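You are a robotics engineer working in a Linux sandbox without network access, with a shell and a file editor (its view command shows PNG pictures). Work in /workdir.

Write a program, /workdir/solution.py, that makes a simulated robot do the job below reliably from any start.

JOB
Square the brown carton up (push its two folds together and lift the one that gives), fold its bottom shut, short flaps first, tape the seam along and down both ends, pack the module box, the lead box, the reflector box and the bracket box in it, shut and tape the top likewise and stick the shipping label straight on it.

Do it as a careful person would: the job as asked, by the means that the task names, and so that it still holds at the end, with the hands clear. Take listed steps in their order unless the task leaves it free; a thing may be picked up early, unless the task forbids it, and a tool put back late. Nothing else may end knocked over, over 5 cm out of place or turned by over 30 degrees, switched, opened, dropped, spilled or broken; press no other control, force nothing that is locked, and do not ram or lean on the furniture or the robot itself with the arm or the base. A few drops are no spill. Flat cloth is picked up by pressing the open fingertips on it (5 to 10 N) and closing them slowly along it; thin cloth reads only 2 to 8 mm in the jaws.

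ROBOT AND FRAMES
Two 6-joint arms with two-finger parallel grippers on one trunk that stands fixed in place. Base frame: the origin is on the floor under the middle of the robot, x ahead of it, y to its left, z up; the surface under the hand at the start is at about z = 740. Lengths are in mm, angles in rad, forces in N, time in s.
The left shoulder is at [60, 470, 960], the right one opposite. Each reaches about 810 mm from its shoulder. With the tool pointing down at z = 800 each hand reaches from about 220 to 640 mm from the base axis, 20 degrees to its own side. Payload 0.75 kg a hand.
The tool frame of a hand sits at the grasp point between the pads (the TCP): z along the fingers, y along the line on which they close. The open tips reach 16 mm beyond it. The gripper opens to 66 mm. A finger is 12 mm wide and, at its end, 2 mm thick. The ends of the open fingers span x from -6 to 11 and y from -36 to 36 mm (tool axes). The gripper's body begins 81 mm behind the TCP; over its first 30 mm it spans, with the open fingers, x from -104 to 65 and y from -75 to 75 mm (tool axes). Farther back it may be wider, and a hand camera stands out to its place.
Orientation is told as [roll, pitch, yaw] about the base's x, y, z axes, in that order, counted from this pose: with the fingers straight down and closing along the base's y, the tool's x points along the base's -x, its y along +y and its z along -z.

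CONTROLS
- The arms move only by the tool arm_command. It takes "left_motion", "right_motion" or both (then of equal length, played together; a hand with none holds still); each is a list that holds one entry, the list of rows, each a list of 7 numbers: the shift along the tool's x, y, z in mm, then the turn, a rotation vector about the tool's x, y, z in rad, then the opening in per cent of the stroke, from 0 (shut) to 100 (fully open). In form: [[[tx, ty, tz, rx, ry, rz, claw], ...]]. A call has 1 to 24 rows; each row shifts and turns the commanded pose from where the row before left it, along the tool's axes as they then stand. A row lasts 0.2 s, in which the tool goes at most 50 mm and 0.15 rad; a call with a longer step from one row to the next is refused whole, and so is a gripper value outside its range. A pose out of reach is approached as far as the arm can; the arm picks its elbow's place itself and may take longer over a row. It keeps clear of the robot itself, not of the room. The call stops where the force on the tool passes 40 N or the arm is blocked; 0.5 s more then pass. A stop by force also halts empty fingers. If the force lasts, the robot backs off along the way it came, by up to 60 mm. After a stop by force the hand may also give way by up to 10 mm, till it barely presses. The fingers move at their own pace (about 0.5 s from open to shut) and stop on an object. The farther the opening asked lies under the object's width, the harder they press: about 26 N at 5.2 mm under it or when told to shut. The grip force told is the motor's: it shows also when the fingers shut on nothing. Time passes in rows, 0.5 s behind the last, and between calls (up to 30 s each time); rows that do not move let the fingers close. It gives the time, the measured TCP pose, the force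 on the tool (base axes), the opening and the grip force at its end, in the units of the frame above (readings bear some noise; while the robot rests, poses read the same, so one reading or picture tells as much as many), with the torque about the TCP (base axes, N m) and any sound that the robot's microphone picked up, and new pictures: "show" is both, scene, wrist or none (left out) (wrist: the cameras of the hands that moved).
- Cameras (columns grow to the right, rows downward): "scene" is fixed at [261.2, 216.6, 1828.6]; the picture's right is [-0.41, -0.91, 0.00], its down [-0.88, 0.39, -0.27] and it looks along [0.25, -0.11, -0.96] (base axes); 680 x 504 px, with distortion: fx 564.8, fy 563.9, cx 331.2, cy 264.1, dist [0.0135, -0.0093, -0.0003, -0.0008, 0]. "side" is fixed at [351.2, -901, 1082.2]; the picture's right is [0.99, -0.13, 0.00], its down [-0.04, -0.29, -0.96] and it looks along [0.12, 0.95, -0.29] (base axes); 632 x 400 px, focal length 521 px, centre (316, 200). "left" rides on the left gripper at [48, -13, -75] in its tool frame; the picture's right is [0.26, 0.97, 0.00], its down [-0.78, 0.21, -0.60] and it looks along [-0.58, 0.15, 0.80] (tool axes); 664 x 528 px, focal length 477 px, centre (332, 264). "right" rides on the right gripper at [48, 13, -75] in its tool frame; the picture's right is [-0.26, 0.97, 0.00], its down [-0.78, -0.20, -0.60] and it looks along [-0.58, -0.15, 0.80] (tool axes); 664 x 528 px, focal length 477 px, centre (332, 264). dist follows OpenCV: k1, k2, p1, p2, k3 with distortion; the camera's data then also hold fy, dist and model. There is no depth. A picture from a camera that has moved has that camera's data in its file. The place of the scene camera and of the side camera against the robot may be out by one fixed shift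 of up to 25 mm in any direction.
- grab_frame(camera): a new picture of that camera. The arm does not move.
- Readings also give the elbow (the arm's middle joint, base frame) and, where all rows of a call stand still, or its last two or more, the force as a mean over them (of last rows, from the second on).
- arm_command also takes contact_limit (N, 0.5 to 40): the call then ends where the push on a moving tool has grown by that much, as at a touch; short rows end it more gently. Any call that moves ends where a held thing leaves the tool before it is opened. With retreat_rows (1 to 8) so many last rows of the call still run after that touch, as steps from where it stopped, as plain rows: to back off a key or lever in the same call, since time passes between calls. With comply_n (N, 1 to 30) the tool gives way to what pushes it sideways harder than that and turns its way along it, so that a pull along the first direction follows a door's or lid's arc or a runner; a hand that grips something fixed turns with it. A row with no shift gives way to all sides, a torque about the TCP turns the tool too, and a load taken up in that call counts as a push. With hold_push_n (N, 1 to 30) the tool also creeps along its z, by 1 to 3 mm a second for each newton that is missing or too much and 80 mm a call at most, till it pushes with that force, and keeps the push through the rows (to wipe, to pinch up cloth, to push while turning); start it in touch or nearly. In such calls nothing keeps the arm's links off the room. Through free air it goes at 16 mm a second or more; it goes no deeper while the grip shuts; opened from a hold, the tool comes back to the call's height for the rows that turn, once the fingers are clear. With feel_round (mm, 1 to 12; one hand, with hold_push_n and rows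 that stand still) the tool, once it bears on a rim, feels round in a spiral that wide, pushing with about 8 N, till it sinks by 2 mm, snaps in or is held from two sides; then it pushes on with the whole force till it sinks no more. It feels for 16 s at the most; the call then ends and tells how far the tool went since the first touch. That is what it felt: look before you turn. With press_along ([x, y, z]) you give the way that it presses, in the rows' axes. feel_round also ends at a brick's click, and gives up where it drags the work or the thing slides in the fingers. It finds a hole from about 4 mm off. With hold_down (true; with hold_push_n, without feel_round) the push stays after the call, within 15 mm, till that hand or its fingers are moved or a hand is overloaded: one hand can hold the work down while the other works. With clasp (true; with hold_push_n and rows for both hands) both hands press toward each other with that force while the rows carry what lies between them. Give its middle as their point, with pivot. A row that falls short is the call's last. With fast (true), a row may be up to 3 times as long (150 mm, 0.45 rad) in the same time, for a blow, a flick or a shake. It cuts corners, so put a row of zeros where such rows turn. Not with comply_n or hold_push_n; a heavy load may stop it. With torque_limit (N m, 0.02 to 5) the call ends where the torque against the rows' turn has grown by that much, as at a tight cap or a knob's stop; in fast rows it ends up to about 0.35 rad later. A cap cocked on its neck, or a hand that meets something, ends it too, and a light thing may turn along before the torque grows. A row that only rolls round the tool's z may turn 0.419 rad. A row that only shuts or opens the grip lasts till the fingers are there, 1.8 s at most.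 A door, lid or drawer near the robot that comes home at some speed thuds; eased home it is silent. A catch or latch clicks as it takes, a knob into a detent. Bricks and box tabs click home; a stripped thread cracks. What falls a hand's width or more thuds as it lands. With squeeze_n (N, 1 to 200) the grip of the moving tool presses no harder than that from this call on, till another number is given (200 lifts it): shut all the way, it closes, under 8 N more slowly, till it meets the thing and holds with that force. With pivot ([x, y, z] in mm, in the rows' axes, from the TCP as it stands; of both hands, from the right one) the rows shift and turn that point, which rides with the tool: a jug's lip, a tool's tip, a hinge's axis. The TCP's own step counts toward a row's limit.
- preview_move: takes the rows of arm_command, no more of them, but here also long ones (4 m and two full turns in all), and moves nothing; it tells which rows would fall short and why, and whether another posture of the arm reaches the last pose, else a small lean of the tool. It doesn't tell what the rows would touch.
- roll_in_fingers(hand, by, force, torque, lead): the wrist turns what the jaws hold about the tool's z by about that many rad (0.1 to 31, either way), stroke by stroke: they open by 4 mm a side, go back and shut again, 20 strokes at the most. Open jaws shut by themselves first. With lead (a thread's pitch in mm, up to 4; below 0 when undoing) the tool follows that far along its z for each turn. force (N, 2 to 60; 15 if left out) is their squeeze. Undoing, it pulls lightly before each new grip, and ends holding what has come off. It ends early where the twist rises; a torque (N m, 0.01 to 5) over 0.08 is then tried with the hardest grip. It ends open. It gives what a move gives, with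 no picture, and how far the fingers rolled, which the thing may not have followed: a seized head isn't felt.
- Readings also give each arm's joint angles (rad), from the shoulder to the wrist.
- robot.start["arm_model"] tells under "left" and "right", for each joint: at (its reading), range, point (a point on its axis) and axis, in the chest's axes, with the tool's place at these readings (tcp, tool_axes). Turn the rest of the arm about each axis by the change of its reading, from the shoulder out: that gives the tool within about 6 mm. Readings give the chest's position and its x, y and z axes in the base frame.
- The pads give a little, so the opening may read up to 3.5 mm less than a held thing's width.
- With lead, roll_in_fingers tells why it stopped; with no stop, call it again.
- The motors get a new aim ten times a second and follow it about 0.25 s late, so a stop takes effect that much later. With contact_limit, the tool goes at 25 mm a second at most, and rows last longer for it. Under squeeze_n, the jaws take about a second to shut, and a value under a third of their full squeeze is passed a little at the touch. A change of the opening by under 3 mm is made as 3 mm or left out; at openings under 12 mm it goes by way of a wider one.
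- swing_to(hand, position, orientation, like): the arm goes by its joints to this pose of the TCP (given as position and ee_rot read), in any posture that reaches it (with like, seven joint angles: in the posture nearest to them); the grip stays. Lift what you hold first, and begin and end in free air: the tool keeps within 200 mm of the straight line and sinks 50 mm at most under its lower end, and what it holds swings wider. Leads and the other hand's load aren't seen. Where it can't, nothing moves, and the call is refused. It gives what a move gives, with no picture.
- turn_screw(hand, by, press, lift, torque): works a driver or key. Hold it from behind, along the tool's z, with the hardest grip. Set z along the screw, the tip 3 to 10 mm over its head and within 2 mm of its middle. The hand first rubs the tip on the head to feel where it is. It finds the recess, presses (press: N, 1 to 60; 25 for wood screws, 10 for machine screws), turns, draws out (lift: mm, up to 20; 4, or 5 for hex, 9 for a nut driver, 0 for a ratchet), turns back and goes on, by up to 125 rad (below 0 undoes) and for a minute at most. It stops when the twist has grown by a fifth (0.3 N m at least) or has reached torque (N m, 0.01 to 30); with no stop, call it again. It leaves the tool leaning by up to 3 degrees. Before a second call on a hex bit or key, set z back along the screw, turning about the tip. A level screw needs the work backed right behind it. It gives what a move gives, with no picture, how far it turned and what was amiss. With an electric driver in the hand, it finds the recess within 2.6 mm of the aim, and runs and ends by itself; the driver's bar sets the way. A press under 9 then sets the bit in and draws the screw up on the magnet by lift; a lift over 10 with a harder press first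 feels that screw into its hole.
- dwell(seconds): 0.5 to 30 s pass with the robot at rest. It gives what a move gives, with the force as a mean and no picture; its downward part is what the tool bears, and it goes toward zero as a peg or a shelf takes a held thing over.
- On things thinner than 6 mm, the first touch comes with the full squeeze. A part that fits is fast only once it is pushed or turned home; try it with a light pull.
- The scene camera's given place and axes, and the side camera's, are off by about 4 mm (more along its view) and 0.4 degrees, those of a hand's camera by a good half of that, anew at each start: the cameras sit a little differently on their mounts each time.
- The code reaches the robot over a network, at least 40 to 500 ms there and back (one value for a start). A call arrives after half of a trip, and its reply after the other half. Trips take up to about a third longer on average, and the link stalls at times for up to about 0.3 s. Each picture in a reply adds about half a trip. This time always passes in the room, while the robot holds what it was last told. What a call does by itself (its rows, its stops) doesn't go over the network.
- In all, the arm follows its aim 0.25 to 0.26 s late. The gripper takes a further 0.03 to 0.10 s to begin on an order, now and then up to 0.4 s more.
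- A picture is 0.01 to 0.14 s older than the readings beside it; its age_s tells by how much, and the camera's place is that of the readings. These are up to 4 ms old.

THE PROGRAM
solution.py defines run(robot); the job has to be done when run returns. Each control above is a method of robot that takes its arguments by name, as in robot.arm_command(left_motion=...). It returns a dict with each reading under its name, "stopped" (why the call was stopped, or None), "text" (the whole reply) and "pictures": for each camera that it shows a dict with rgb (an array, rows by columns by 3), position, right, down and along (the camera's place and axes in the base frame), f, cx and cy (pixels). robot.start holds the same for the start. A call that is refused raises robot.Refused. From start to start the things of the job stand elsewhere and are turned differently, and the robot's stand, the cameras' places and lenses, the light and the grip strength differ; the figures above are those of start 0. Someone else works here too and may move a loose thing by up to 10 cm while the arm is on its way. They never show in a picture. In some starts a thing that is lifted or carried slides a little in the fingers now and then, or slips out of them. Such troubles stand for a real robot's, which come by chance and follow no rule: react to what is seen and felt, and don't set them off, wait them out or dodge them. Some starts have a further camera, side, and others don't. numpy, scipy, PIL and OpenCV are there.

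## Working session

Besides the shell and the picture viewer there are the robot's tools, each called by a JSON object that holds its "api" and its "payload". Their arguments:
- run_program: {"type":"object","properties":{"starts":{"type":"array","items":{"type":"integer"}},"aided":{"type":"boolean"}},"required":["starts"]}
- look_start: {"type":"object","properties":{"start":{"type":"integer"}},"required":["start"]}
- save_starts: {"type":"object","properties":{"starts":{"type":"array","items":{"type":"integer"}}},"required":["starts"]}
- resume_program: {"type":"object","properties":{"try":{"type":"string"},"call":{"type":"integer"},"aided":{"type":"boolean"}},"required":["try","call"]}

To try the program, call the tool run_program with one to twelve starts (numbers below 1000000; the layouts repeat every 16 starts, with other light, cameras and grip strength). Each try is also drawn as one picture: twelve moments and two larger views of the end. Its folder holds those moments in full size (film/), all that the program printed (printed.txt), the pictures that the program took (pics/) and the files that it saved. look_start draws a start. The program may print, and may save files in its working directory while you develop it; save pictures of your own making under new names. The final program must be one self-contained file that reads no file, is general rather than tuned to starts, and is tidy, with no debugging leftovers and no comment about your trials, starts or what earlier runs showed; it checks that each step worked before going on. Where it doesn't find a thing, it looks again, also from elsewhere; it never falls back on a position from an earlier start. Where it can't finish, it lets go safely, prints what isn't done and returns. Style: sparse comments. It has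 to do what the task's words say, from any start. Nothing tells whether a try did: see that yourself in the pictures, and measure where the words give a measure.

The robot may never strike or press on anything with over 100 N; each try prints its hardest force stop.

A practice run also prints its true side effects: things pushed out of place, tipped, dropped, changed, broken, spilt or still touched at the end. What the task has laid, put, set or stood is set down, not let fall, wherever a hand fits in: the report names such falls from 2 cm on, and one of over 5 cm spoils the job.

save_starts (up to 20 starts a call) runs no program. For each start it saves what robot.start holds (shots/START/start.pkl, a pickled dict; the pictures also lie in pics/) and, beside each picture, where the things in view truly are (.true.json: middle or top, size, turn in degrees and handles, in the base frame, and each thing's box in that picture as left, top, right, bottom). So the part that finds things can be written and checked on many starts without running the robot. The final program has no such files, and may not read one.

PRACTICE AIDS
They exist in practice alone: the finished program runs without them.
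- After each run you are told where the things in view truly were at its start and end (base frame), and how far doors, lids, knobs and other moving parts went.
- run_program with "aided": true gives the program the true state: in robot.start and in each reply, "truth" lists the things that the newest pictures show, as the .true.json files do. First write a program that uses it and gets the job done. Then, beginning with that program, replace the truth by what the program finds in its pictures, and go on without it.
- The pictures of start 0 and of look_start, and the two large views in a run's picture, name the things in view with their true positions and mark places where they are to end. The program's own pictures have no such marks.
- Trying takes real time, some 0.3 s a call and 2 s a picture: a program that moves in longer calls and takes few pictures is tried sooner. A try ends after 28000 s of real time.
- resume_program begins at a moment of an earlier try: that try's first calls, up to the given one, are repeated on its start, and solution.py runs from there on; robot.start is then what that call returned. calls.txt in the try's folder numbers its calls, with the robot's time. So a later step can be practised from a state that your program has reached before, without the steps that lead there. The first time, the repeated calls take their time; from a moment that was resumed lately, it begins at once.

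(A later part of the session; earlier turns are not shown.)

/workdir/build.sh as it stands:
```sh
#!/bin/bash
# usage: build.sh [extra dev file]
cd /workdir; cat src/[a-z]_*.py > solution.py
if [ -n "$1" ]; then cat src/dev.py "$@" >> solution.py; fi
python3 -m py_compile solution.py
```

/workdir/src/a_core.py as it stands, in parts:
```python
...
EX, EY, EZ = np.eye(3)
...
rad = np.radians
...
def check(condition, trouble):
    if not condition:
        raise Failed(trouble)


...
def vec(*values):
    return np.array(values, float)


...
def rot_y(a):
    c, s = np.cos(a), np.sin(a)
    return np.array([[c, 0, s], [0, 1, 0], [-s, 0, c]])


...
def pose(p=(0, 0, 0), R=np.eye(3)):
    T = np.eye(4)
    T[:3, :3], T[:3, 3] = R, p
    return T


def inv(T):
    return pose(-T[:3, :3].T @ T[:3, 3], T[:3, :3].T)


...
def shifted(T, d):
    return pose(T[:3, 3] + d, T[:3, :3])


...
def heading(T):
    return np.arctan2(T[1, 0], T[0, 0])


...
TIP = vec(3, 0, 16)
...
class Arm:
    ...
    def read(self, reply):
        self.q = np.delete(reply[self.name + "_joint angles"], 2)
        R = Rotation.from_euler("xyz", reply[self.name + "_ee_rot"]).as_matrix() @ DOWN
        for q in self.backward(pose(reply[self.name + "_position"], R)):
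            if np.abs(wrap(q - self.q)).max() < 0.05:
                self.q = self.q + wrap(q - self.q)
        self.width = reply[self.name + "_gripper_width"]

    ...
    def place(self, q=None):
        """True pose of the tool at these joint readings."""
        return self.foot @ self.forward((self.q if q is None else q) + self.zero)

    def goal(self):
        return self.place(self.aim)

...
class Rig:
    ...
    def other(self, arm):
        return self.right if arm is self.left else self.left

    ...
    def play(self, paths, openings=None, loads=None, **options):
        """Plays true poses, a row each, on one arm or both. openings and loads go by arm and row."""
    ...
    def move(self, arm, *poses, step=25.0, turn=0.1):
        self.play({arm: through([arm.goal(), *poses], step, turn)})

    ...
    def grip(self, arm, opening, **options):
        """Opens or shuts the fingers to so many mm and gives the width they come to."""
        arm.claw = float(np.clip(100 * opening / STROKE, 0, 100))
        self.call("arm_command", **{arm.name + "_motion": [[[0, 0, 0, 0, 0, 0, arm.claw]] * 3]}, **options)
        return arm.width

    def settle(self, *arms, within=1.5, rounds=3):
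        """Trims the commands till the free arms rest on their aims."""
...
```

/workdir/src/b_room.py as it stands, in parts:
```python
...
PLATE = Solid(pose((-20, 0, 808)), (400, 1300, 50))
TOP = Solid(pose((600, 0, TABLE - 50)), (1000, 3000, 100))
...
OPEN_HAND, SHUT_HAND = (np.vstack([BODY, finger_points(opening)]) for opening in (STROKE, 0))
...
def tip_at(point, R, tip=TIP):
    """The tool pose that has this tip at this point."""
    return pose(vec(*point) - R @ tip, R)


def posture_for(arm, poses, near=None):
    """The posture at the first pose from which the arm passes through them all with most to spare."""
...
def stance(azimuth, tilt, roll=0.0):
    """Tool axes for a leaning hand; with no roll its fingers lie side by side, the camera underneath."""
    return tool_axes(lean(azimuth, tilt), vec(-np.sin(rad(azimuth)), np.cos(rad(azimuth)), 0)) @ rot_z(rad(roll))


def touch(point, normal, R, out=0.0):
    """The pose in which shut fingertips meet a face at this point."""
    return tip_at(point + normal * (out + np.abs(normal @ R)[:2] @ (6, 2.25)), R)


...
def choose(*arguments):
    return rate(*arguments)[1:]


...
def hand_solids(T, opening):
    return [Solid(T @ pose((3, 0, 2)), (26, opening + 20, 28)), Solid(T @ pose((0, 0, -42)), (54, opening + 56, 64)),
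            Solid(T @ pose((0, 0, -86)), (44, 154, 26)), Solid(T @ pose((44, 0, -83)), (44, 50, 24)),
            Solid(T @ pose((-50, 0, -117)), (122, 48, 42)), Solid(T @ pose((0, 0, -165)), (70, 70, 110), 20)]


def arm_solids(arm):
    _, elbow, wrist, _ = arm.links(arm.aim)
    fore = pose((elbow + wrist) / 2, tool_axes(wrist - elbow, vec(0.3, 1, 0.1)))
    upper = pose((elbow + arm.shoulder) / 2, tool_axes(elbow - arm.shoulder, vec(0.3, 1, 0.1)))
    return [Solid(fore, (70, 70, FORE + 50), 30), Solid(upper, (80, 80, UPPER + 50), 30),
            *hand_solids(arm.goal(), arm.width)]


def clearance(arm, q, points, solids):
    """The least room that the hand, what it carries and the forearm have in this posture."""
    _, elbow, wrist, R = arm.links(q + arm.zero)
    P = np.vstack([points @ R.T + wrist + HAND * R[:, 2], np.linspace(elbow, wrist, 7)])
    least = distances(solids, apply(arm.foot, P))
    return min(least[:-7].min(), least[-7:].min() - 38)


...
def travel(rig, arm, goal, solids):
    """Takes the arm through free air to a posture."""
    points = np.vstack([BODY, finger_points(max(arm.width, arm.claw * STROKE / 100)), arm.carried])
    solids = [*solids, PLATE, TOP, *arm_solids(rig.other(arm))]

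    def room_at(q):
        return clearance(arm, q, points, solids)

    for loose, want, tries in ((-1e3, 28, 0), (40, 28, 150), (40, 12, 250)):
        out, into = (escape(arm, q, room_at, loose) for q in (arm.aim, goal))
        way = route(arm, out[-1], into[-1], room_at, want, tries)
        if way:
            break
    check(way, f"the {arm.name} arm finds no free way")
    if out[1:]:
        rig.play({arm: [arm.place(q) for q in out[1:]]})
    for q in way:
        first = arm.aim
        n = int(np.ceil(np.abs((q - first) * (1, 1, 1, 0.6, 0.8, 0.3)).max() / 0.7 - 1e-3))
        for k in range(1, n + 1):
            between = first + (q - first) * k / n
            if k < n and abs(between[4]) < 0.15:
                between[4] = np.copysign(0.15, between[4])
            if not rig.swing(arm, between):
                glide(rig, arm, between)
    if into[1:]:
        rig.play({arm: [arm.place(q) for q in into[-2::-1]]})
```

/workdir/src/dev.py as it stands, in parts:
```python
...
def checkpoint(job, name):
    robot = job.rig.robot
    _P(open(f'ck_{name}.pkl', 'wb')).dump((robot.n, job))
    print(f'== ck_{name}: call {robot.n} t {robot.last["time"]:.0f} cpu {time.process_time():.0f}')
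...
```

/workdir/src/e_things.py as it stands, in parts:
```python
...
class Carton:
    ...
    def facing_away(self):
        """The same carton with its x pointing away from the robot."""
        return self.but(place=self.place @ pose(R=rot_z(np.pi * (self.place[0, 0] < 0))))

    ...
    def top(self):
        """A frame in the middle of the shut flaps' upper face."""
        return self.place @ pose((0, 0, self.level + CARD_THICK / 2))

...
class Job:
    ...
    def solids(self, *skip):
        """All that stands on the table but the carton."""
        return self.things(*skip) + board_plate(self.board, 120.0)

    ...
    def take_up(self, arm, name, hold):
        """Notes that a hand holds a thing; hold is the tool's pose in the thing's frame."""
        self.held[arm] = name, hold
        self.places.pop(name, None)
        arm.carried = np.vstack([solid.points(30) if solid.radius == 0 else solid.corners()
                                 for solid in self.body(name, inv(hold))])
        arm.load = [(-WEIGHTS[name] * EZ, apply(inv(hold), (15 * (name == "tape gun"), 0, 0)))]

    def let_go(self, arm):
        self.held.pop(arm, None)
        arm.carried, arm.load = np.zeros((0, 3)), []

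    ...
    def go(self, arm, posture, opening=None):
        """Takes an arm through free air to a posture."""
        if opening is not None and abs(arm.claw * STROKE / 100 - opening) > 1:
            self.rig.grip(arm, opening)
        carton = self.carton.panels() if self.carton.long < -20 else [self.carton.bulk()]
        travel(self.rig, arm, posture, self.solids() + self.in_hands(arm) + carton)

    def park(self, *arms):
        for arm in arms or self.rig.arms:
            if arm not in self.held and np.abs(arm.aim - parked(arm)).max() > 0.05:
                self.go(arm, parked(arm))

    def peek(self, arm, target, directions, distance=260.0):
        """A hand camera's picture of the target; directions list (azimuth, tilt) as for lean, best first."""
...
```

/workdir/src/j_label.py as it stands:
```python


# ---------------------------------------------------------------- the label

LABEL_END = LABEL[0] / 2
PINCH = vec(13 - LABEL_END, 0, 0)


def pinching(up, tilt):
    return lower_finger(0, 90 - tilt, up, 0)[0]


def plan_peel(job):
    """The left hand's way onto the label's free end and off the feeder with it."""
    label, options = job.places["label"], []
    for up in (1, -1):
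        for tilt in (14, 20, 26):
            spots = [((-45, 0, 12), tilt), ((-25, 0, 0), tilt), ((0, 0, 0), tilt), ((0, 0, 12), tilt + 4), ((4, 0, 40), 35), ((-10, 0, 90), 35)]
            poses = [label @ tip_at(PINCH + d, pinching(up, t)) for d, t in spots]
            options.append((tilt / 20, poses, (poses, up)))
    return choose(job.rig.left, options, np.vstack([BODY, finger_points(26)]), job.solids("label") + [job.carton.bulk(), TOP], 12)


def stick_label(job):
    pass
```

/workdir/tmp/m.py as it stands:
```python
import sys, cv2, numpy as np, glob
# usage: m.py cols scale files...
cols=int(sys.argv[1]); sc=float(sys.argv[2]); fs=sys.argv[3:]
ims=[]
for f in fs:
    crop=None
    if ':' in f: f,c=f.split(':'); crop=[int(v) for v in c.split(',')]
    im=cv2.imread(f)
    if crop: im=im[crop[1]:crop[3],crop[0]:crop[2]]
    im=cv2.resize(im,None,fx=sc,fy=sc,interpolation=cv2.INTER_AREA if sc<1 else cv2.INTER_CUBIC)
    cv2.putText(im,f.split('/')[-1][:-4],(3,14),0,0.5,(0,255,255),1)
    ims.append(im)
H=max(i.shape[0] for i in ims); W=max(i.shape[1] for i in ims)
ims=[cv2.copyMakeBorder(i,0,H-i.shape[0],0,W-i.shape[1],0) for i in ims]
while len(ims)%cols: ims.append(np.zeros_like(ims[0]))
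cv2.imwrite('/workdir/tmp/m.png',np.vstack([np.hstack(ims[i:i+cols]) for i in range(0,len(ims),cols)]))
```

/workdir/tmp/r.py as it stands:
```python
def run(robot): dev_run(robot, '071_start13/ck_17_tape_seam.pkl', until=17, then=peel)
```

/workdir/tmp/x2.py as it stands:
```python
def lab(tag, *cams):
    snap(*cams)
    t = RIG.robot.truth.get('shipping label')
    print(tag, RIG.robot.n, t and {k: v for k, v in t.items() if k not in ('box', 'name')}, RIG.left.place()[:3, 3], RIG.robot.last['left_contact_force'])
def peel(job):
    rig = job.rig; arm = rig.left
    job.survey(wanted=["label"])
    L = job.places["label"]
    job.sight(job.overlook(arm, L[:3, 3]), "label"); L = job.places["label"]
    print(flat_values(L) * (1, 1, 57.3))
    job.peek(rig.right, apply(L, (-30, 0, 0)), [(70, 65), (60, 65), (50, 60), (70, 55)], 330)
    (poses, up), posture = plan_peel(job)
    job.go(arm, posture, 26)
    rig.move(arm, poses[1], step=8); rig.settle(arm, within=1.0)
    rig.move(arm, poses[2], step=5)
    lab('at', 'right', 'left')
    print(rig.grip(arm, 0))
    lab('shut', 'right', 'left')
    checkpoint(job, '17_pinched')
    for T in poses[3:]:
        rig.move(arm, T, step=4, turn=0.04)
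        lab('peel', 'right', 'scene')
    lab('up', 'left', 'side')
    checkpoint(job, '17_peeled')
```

{"api": "resume_program", "payload": {"try": "071_start13", "call": 798, "aided": true}}

```text
start 13: the program ran to its end; ended at 1917 s after 39 calls; force stops 0; side effects: wp label is still touched; picture: runs/073_start13/film.png
truly, at the start (base frame, mm): brown carton middle [425.0, 55.0, 742.0], turned -90.0 degrees; module box middle [305.0, 272.0, 758.0], turned -105.0 degrees; brown carton inside top [380.0, 55.0, 818.0], turned -90.0 degrees; lead box middle [445.0, 244.0, 755.0], turned 174.0 degrees; reflector box middle [401.0, 463.0, 751.0], turned 10.0 degrees; bracket box middle [419.0, -461.0, 756.0], turned 79.0 degrees; shipping label middle [555.0, 270.0, 815.0], turned -90.0 degrees; brown carton back bottom flap middle [336.0, -95.0, 751.0], turned to 0.0 degrees (shut 90.0, open 0.0); brown carton front bottom flap middle [336.0, 55.0, 742.0], turned to 0.0 degrees (shut 90.0, open 0.0); brown carton right bottom flap middle [340.0, -130.0, 744.0], turned to -0.0 degrees (shut 90.0, open 0.0); brown carton left bottom flap middle [340.0, 90.0, 748.0], turned to 0.0 degrees (shut 90.0, open 0.0); label feeder middle [581.0, 270.0, 777.0], turned -90.0 degrees; brown carton back wall middle [425.0, -95.0, 751.0], turned to 178.0 degrees (shut 90.0, open 0.0); brown carton right wall middle [425.0, -130.0, 744.0], turned to 2.0 degrees (shut 90.0, open 0.0); brown carton left wall middle [425.0, 90.0, 748.0], turned to 2.0 degrees (shut 90.0, open 0.0); brown carton back top flap middle [514.0, -95.0, 751.0], turned to 0.0 degrees (shut 90.0, open 0.0)
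truly, at the end (base frame, mm): brown carton middle [353.0, -69.0, 792.0], turned 140.0 degrees; shipping label middle [528.0, 271.0, 873.0], turned -90.0 degrees; brown carton back top flap middle [428.0, 19.0, 843.0], turned to 90.3 degrees (shut 90.0, open 0.0); brown carton back wall middle [452.0, 49.0, 792.0], turned to 89.9 degrees (shut 90.0, open 0.0); brown carton right top flap middle [346.0, 37.0, 839.0], turned to 90.0 degrees (shut 90.0, open 0.0); brown carton left top flap middle [459.0, -57.0, 839.0], turned to 90.0 degrees (shut 90.0, open 0.0); brown carton front top flap middle [378.0, -40.0, 843.0], turned to 90.2 degrees (shut 90.0, open 0.0); label feeder middle [581.0, 270.0, 777.0], turned -90.0 degrees; brown carton right wall middle [317.0, 61.0, 792.0], turned to 90.1 degrees (shut 90.0, open 0.0); brown carton left wall middle [489.0, -82.0, 792.0], turned to 90.1 degrees (shut 90.0, open 0.0); brown carton front bottom flap middle [378.0, -40.0, 742.0], turned to 90.0 degrees (shut 90.0, open 0.0); leaflet middle [814.0, -50.0, 873.0], turned -90.0 degrees; red tape gun middle [469.0, -304.0, 769.0], turned 0.0 degrees
truly, parts that move: brown carton back bottom flap turns from 90 (shut) to 0 (open) degrees: 0 at the start, 0 to 0 on the way, 0 at the end; brown carton front bottom flap turns from 90 (shut) to 0 (open) degrees: 0 at the start, 0 to 90 on the way, 90 at the end; brown carton right bottom flap turns from 90 (shut) to 0 (open) degrees: -0 at the start, -0 to -0 on the way, -0 at the end; brown carton left bottom flap turns from 90 (shut) to 0 (open) degrees: 0 at the start, 0 to 0 on the way, 0 at the end; brown carton back wall turns from 90 (shut) to 0 (open) degrees: 178 at the start, 89.9 to 178 on the way, 89.9 at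 the end; brown carton right wall turns from 90 (shut) to 0 (open) degrees: 2 at the start, 2 to 90.1 on the way, 90.1 at the end; brown carton left wall turns from 90 (shut) to 0 (open) degrees: 2 at the start, 2 to 90.1 on the way, 90.1 at the end; brown carton back top flap turns from 90 (shut) to 0 (open) degrees: 0 at the start, 0 to 90.3 on the way, 90.3 at the end
  survey [804] [403.  -9.] az -40 103 th 90 short 88 long 90 | true [([353.0, -69.0, 792.0], 140.0, 90)]
[552.3 274.    0.1]
at 823 {'centre': [555.0, 270.0, 815.0], 'size': [76.0, 114.0, 0.0], 'yaw': -90.0, 'tilt': 0, 'foot_top_z': [814.0, 816.0]} [493.7 270.5 821. ] [-5.1, 2.2, 4.5]
0.1
shut 826 {'centre': [555.0, 270.0, 819.0], 'size': [76.0, 114.0, 0.0], 'yaw': -90.0, 'tilt': 0, 'foot_top_z': [815.0, 823.0]} [494.6 270.5 822.2] [-9.6, 5.5, 9.9]
== ck_17_pinched: call 826 t 1908 cpu 1
peel 829 {'centre': [553.0, 273.0, 824.0], 'size': [76.0, 114.0, 0.0], 'yaw': -90.0, 'tilt': 8, 'foot_top_z': [815.0, 833.0]} [493.2 273.  832.5] [5.2, -5.7, -7.8]
peel 832 {'centre': [554.0, 271.0, 840.0], 'size': [76.0, 114.0, 0.0], 'yaw': -90.0, 'tilt': 26, 'foot_top_z': [815.0, 865.0]} [499.7 271.7 864.2] [-0.3, 0.5, -6.1]
peel 835 {'centre': [528.0, 271.0, 873.0], 'size': [76.0, 114.0, 0.0], 'yaw': -90.0, 'tilt': 47, 'foot_top_z': [833.0, 913.0]} [483.5 271.4 912.8] [6.1, -5.1, -5.2]
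up 837 {'centre': [528.0, 271.0, 873.0], 'size': [76.0, 114.0, 0.0], 'yaw': -90.0, 'tilt': 48, 'foot_top_z': [833.0, 913.0]} [483.5 271.4 912.8] [6.1, -5.1, -5.2]
== ck_17_peeled: call 837 t 1916 cpu 1
```

```bash
cd /workdir && ls runs/073_start13/pics/*.png | tail -16 | xargs -n1 basename | tr '\n' ' '; python3 tmp/m.py 3 0.65 $(ls runs/073_start13/pics/*right.png | tail -5)  $(ls runs/073_start13/pics/*left.png | tail -4)
```

```text
876_right.png 882_scene.png 886_left.png 891_right.png 900_right.png 901_left.png 903_right.png 904_left.png 906_right.png 907_scene.png 909_right.png 910_scene.png 912_right.png 913_scene.png 914_left.png 915_side.png 
```

View /workdir/tmp/m.png

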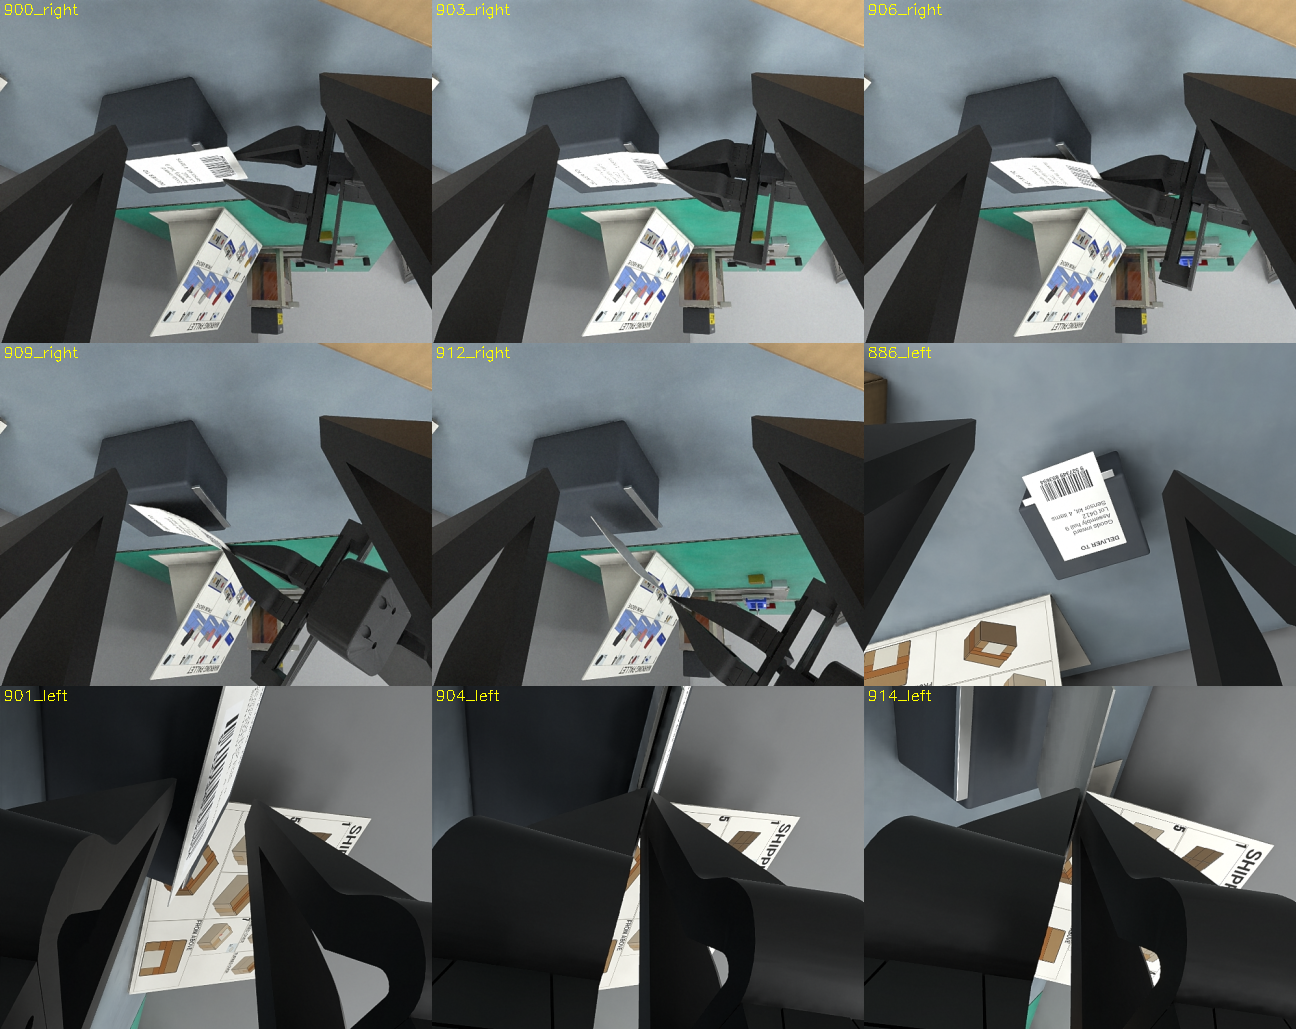

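```bash
cd /workdir && python3 - <<'E'
s = open('src/j_label.py').read()
s = s[:s.index('def stick_label')] + '''def laying(spot, up):
    """The left hand's way down with the label: the far end touches first and the hand swings about it."""
    poses = [spot @ tip_at((LABEL_END - 99 * np.cos(rad(a)), 0, 99 * np.sin(rad(a))), pinching(up, 26)) for a in range(38, 2, -3)]
    return [shifted(poses[0], 40 * EZ)] + poses


def stick_label(job):
    pass
'''
open('src/j_label.py', 'w').write(s)
E
cat >> tmp/x2.py <<'E'
def lay(job):
    rig = job.rig; left, right = rig.arms
    up = int(np.sign(left.place()[2, 1]))
    spot = job.carton.facing_away().top() @ pose((0, 31, 0))
    print('spot', spot[:3, 3], np.degrees(heading(spot)))
    way = laying(spot, up)
    job.places.pop('label')
    job.take_up(left, 'label', inv(pose((0, 0, 16), pose(R=pinching(up, 0).T @ rot_y(rad(10)))[:3, :3]) @ pose(-PINCH)))
    job.go(left, posture_for(left, way, left.aim)[1])
    rig.settle(left)
    job.peek(right, spot[:3, 3], [(70, 70), (60, 65), (80, 60), (70, 55)], 260)
    lab('over', 'right', 'scene')
    rig.move(left, way[1], step=6); lab('touch', 'right')
    rig.play({left: way[2:7]}); lab('half', 'right')
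    rig.play({left: way[7:]}); lab('down', 'right', 'scene')
    checkpoint(job, '17_laid')
    options = [(0, [spot @ touch(vec(30, 0, 0), EZ, stance(az, 35, roll), out) for out in (50, 0)], None) for az in (90, 110) for roll in (0, 180)]
    options = [(c, P, P) for c, P, _ in options]
    P, q = choose(right, options, SHUT_HAND, job.solids() + hand_solids(left.goal(), 0))
    job.let_go(left)
    job.go(right, q, 0)
    rig.move(right, shifted(P[1], 8 * EZ), step=12); rig.move(right, P[1], step=3)
    right.load = [(10 * EZ, TIP)]; rig.play({right: [P[1]] * 2})
    lab('pressed', 'side', 'left')
    T = left.goal()
    rig.play({left: [T @ pose((0, up * w / 2, 0)) for w in (4, 8, 12, 12, 12, 12)]}, {left: [12] * 6})
    lab('opened', 'side', 'left')
    rig.move(left, shifted(left.goal(), spot[:3, :3] @ (-22, 0, 1)), step=3)
    lab('out', 'side', 'left')
    rig.move(left, shifted(left.goal(), spot[:3, :3] @ (-30, 0, 30)), step=8)
    rig.grip(left, 66)
    lab('away', 'side', 'left')
    checkpoint(job, '17_released')
E
echo "def run(robot): dev_run(robot, '073_start13/ck_17_peeled.pkl', until=17, then=lay)" > tmp/r.py; ./build.sh tmp/x2.py tmp/r.py
```

```text
(no output)
```

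{"api": "resume_program", "payload": {"try": "073_start13", "call": 837, "aided": true}}

```text
start 13: the program ran to its end; ended at 1929 s after 10 calls; force stops 0; side effects: wp label is still touched; picture: runs/074_start13/film.png
truly, at the start (base frame, mm): brown carton middle [425.0, 55.0, 742.0], turned -90.0 degrees; module box middle [305.0, 272.0, 758.0], turned -105.0 degrees; brown carton inside top [380.0, 55.0, 818.0], turned -90.0 degrees; lead box middle [445.0, 244.0, 755.0], turned 174.0 degrees; reflector box middle [401.0, 463.0, 751.0], turned 10.0 degrees; bracket box middle [419.0, -461.0, 756.0], turned 79.0 degrees; shipping label middle [555.0, 270.0, 815.0], turned -90.0 degrees; brown carton back bottom flap middle [336.0, -95.0, 751.0], turned to 0.0 degrees (shut 90.0, open 0.0); brown carton front bottom flap middle [336.0, 55.0, 742.0], turned to 0.0 degrees (shut 90.0, open 0.0); brown carton right bottom flap middle [340.0, -130.0, 744.0], turned to -0.0 degrees (shut 90.0, open 0.0); brown carton left bottom flap middle [340.0, 90.0, 748.0], turned to 0.0 degrees (shut 90.0, open 0.0); label feeder middle [581.0, 270.0, 777.0], turned -90.0 degrees; brown carton back wall middle [425.0, -95.0, 751.0], turned to 178.0 degrees (shut 90.0, open 0.0); brown carton right wall middle [425.0, -130.0, 744.0], turned to 2.0 degrees (shut 90.0, open 0.0); brown carton left wall middle [425.0, 90.0, 748.0], turned to 2.0 degrees (shut 90.0, open 0.0); brown carton back top flap middle [514.0, -95.0, 751.0], turned to 0.0 degrees (shut 90.0, open 0.0)
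truly, at the end (base frame, mm): brown carton middle [353.0, -69.0, 792.0], turned 140.0 degrees; shipping label middle [390.0, -29.0, 926.0], turned -135.0 degrees; brown carton back top flap middle [428.0, 19.0, 843.0], turned to 90.3 degrees (shut 90.0, open 0.0); brown carton back wall middle [452.0, 49.0, 792.0], turned to 89.9 degrees (shut 90.0, open 0.0); brown carton right top flap middle [346.0, 37.0, 839.0], turned to 90.0 degrees (shut 90.0, open 0.0); brown carton front top flap middle [378.0, -40.0, 843.0], turned to 90.2 degrees (shut 90.0, open 0.0); brown carton left top flap middle [459.0, -57.0, 839.0], turned to 90.0 degrees (shut 90.0, open 0.0); brown carton right wall middle [317.0, 61.0, 792.0], turned to 90.1 degrees (shut 90.0, open 0.0); brown carton left wall middle [489.0, -82.0, 792.0], turned to 90.1 degrees (shut 90.0, open 0.0); brown carton front bottom flap middle [378.0, -40.0, 742.0], turned to 90.0 degrees (shut 90.0, open 0.0); label feeder middle [581.0, 270.0, 777.0], turned -90.0 degrees; red tape gun middle [469.0, -304.0, 769.0], turned 0.0 degrees; leaflet middle [814.0, -50.0, 873.0], turned -90.0 degrees
truly, parts that move: brown carton back bottom flap turns from 90 (shut) to 0 (open) degrees: 0 at the start, 0 to 0 on the way, 0 at the end; brown carton front bottom flap turns from 90 (shut) to 0 (open) degrees: 0 at the start, 0 to 90 on the way, 90 at the end; brown carton right bottom flap turns from 90 (shut) to 0 (open) degrees: -0 at the start, -0 to -0 on the way, -0 at the end; brown carton left bottom flap turns from 90 (shut) to 0 (open) degrees: 0 at the start, 0 to 0 on the way, 0 at the end; brown carton back wall turns from 90 (shut) to 0 (open) degrees: 178 at the start, 89.9 to 178 on the way, 89.9 at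 the end; brown carton right wall turns from 90 (shut) to 0 (open) degrees: 2 at the start, 2 to 90.1 on the way, 90.1 at the end; brown carton left wall turns from 90 (shut) to 0 (open) degrees: 2 at the start, 2 to 90.1 on the way, 90.1 at the end; brown carton back top flap turns from 90 (shut) to 0 (open) degrees: 0 at the start, 0 to 90.3 on the way, 90.3 at the end
spot [422.6  15.1 844.4] -39.608239787677505
   #845 arm_command: stopped in row 1 (left hand): the arm was blocked (hand on the other arm); the commanded pose is now the measured one | STOPPED stopped in row 1 (left hand): the arm was blocked (hand on the other arm
GAVE UP stopped in row 1 (left hand): the arm was blocked (hand on the other arm); the commanded pose is now the measured one ['settle:358', 'play:333']
== ck_failed: call 845 t 1929 cpu 1
end [847] | true [403. -10. 792.] az -40 axis [  0   0 100] th 90 bt=90 fb=90 ft=90 lt=90 rt=90
```

```bash
cd /workdir && tail -12 runs/074_start13/calls.txt | cut -c1-330; python3 tmp/m.py 2 0.9 $(ls runs/074_start13/pics/*.png | tail -2) $(ls runs/074_start13/film/*.png | sed -n '1p;8p')
```

```text
836 1916.7 s grab_frame
837 1916.8 s grab_frame
838 1918.3 s arm_command
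839 1919.8 s swing_to
840 1921.1 s swing_to
841 1922.3 s swing_to
842 1924.2 s swing_to
843 1925.4 s swing_to
844 1927.7 s arm_command
845 1928.9 s arm_command
846 1929.0 s grab_frame
847 1929.2 s grab_frame
```

View /workdir/tmp/m.png

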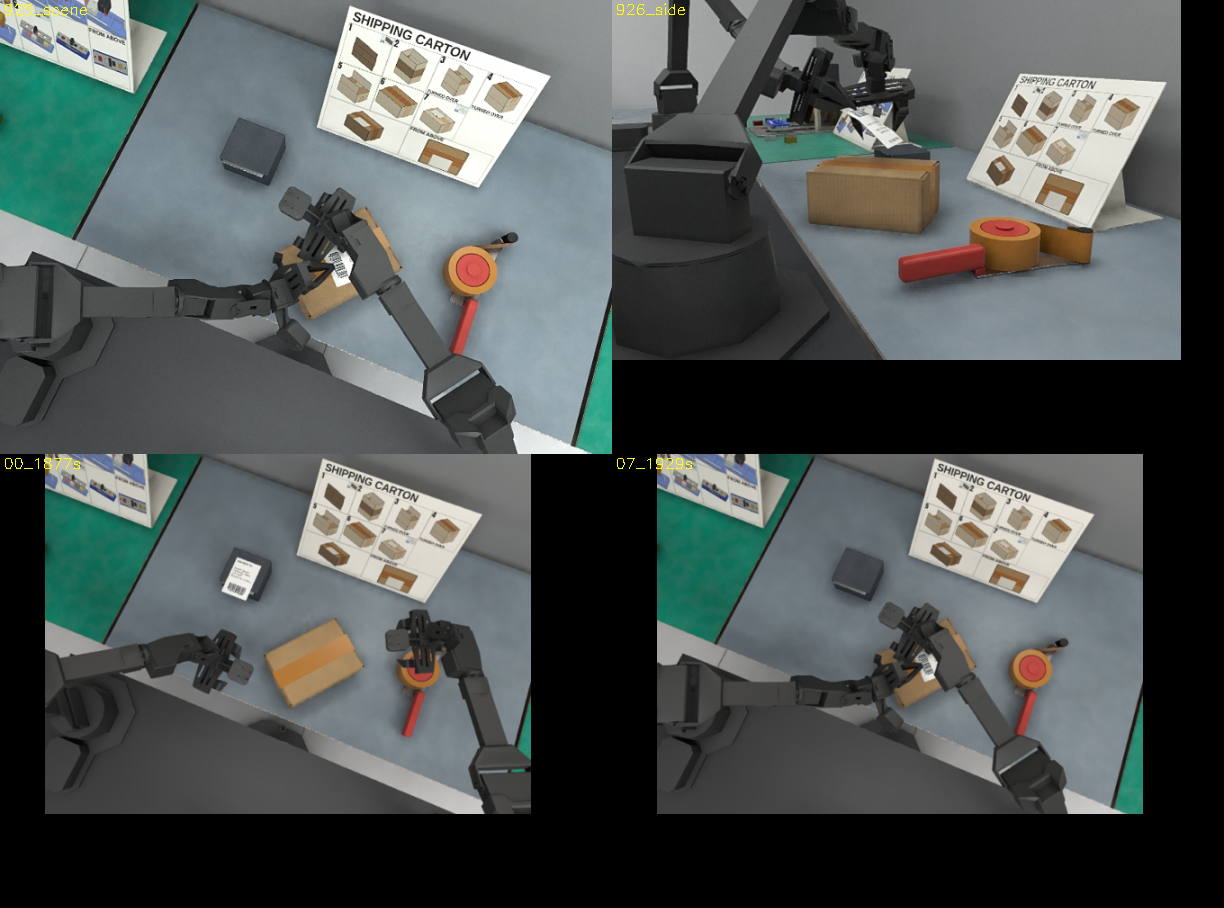

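```bash
cd /workdir && python3 - <<'E'
s = open('src/b_room.py').read()
s = s.replace('''    solids = [*solids, PLATE, TOP, *arm_solids(rig.other(arm))]
''', '''    other = arm_solids(rig.other(arm))
    solids = [*solids, PLATE, TOP, *other]
    check(clearance(arm, goal, points, other) > 0, f"the other arm is in the {arm.name} arm's way")
''')
open('src/b_room.py', 'w').write(s)
s = open('tmp/x2.py').read()
s = s.replace("    job.go(left, posture_for(left, way", "    job.park(right)\n    job.go(left, posture_for(left, way")
open('tmp/x2.py', 'w').write(s)
E
./build.sh tmp/x2.py tmp/r.py
```

```text
(no output)
```

{"api": "resume_program", "payload": {"try": "073_start13", "call": 837, "aided": true}}

```text
start 13: the program ran to its end; ended at 1951 s after 35 calls; force stops 0; side effects: wp label is still touched; picture: runs/075_start13/film.png
truly, at the start (base frame, mm): brown carton middle [425.0, 55.0, 742.0], turned -90.0 degrees; module box middle [305.0, 272.0, 758.0], turned -105.0 degrees; brown carton inside top [380.0, 55.0, 818.0], turned -90.0 degrees; lead box middle [445.0, 244.0, 755.0], turned 174.0 degrees; reflector box middle [401.0, 463.0, 751.0], turned 10.0 degrees; bracket box middle [419.0, -461.0, 756.0], turned 79.0 degrees; shipping label middle [555.0, 270.0, 815.0], turned -90.0 degrees; brown carton back bottom flap middle [336.0, -95.0, 751.0], turned to 0.0 degrees (shut 90.0, open 0.0); brown carton front bottom flap middle [336.0, 55.0, 742.0], turned to 0.0 degrees (shut 90.0, open 0.0); brown carton right bottom flap middle [340.0, -130.0, 744.0], turned to -0.0 degrees (shut 90.0, open 0.0); brown carton left bottom flap middle [340.0, 90.0, 748.0], turned to 0.0 degrees (shut 90.0, open 0.0); label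 feeder middle [581.0, 270.0, 777.0], turned -90.0 degrees; brown carton back wall middle [425.0, -95.0, 751.0], turned to 178.0 degrees (shut 90.0, open 0.0); brown carton right wall middle [425.0, -130.0, 744.0], turned to 2.0 degrees (shut 90.0, open 0.0); brown carton left wall middle [425.0, 90.0, 748.0], turned to 2.0 degrees (shut 90.0, open 0.0); brown carton back top flap middle [514.0, -95.0, 751.0], turned to 0.0 degrees (shut 90.0, open 0.0)
truly, at the end (base frame, mm): brown carton middle [353.0, -69.0, 792.0], turned 140.0 degrees; shipping label middle [423.0, 13.0, 846.0], turned -129.0 degrees; brown carton back top flap middle [427.0, 19.0, 843.0], turned to 90.3 degrees (shut 90.0, open 0.0); brown carton left top flap middle [459.0, -57.0, 839.0], turned to 90.0 degrees (shut 90.0, open 0.0); brown carton right top flap middle [346.0, 37.0, 839.0], turned to 90.0 degrees (shut 90.0, open 0.0); brown carton front top flap middle [378.0, -40.0, 843.0], turned to 90.2 degrees (shut 90.0, open 0.0); brown carton back wall middle [452.0, 49.0, 792.0], turned to 89.9 degrees (shut 90.0, open 0.0); brown carton right wall middle [317.0, 62.0, 792.0], turned to 90.1 degrees (shut 90.0, open 0.0); brown carton left wall middle [489.0, -82.0, 792.0], turned to 90.1 degrees (shut 90.0, open 0.0); brown carton front bottom flap middle [378.0, -40.0, 742.0], turned to 90.0 degrees (shut 90.0, open 0.0); red tape gun middle [469.0, -304.0, 769.0], turned 0.0 degrees; label feeder middle [581.0, 270.0, 777.0], turned -90.0 degrees; leaflet middle [814.0, -50.0, 873.0], turned -90.0 degrees
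truly, parts that move: brown carton back bottom flap turns from 90 (shut) to 0 (open) degrees: 0 at the start, 0 to 0 on the way, 0 at the end; brown carton front bottom flap turns from 90 (shut) to 0 (open) degrees: 0 at the start, 0 to 90 on the way, 90 at the end; brown carton right bottom flap turns from 90 (shut) to 0 (open) degrees: -0 at the start, -0 to -0 on the way, -0 at the end; brown carton left bottom flap turns from 90 (shut) to 0 (open) degrees: 0 at the start, 0 to 0 on the way, 0 at the end; brown carton back wall turns from 90 (shut) to 0 (open) degrees: 178 at the start, 89.9 to 178 on the way, 89.9 at the end; brown carton right wall turns from 90 (shut) to 0 (open) degrees: 2 at the start, 2 to 90.1 on the way, 90.1 at the end; brown carton left wall turns from 90 (shut) to 0 (open) degrees: 2 at the start, 2 to 90.1 on the way, 90.1 at the end; brown carton back top flap turns from 90 (shut) to 0 (open) degrees: 0 at the start, 0 to 90.3 on the way, 90.3 at the end
spot [422.6  15.1 844.4] -39.608239787677505
over 848 {'centre': [432.0, 2.0, 920.0], 'size': [76.0, 114.0, 0.0], 'yaw': -129.0, 'tilt': 39, 'foot_top_z': [886.0, 953.0]} [393.1  33.7 953.4] [-3.0, 4.1, 0.6]
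touch 850 {'centre': [430.0, 4.0, 878.0], 'size': [76.0, 114.0, 0.0], 'yaw': -130.0, 'tilt': 39, 'foot_top_z': [845.0, 912.0]} [391.6  34.8 912. ] [1.3, -0.4, 3.9]
half 852 {'centre': [428.0, 9.0, 868.0], 'size': [76.0, 114.0, 0.0], 'yaw': -129.0, 'tilt': 25, 'foot_top_z': [844.0, 891.0]} [383.5  43.6 891.2] [1.4, -2.1, 4.1]
down 855 {'centre': [425.0, 12.0, 853.0], 'size': [76.0, 114.0, 0.0], 'yaw': -129.0, 'tilt': 0, 'foot_top_z': [845.0, 861.0]} [378.   48.6 861.5] [0.4, 0.1, 5.2]
== ck_17_laid: call 855 t 1934 cpu 0
pressed 862 {'centre': [425.0, 12.0, 853.0], 'size': [76.0, 114.0, 0.0], 'yaw': -129.0, 'tilt': 0, 'foot_top_z': [844.0, 861.0]} [378.2  48.9 861.1] [0.6, 0.6, 3.4]
opened 865 {'centre': [424.0, 12.0, 852.0], 'size': [76.0, 114.0, 0.0], 'yaw': -129.0, 'tilt': 0, 'foot_top_z': [844.0, 860.0]} [381.   47.2 864.9] [-1.3, 0.7, -5.7]
out 868 {'centre': [423.0, 13.0, 846.0], 'size': [76.0, 114.0, 0.0], 'yaw': -129.0, 'tilt': 0, 'foot_top_z': [844.0, 847.0]} [362.5  61.4 865.9] [4.1, -6.2, -5.7]
away 872 {'centre': [423.0, 13.0, 846.0], 'size': [76.0, 114.0, 0.0], 'yaw': -129.0, 'tilt': 0, 'foot_top_z': [844.0, 847.0]} [338.1  80.  894.7] [1.9, -6.3, -5.8]
== ck_17_released: call 872 t 1950 cpu 1
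```

```bash
cd /workdir && python3 tmp/m.py 3 0.65 $(ls runs/075_start13/pics/*right.png | tail -4)  $(ls runs/075_start13/pics/*left.png | tail -4) $(ls runs/075_start13/pics/*scene.png | tail -1)
```

```text
(no output)
```

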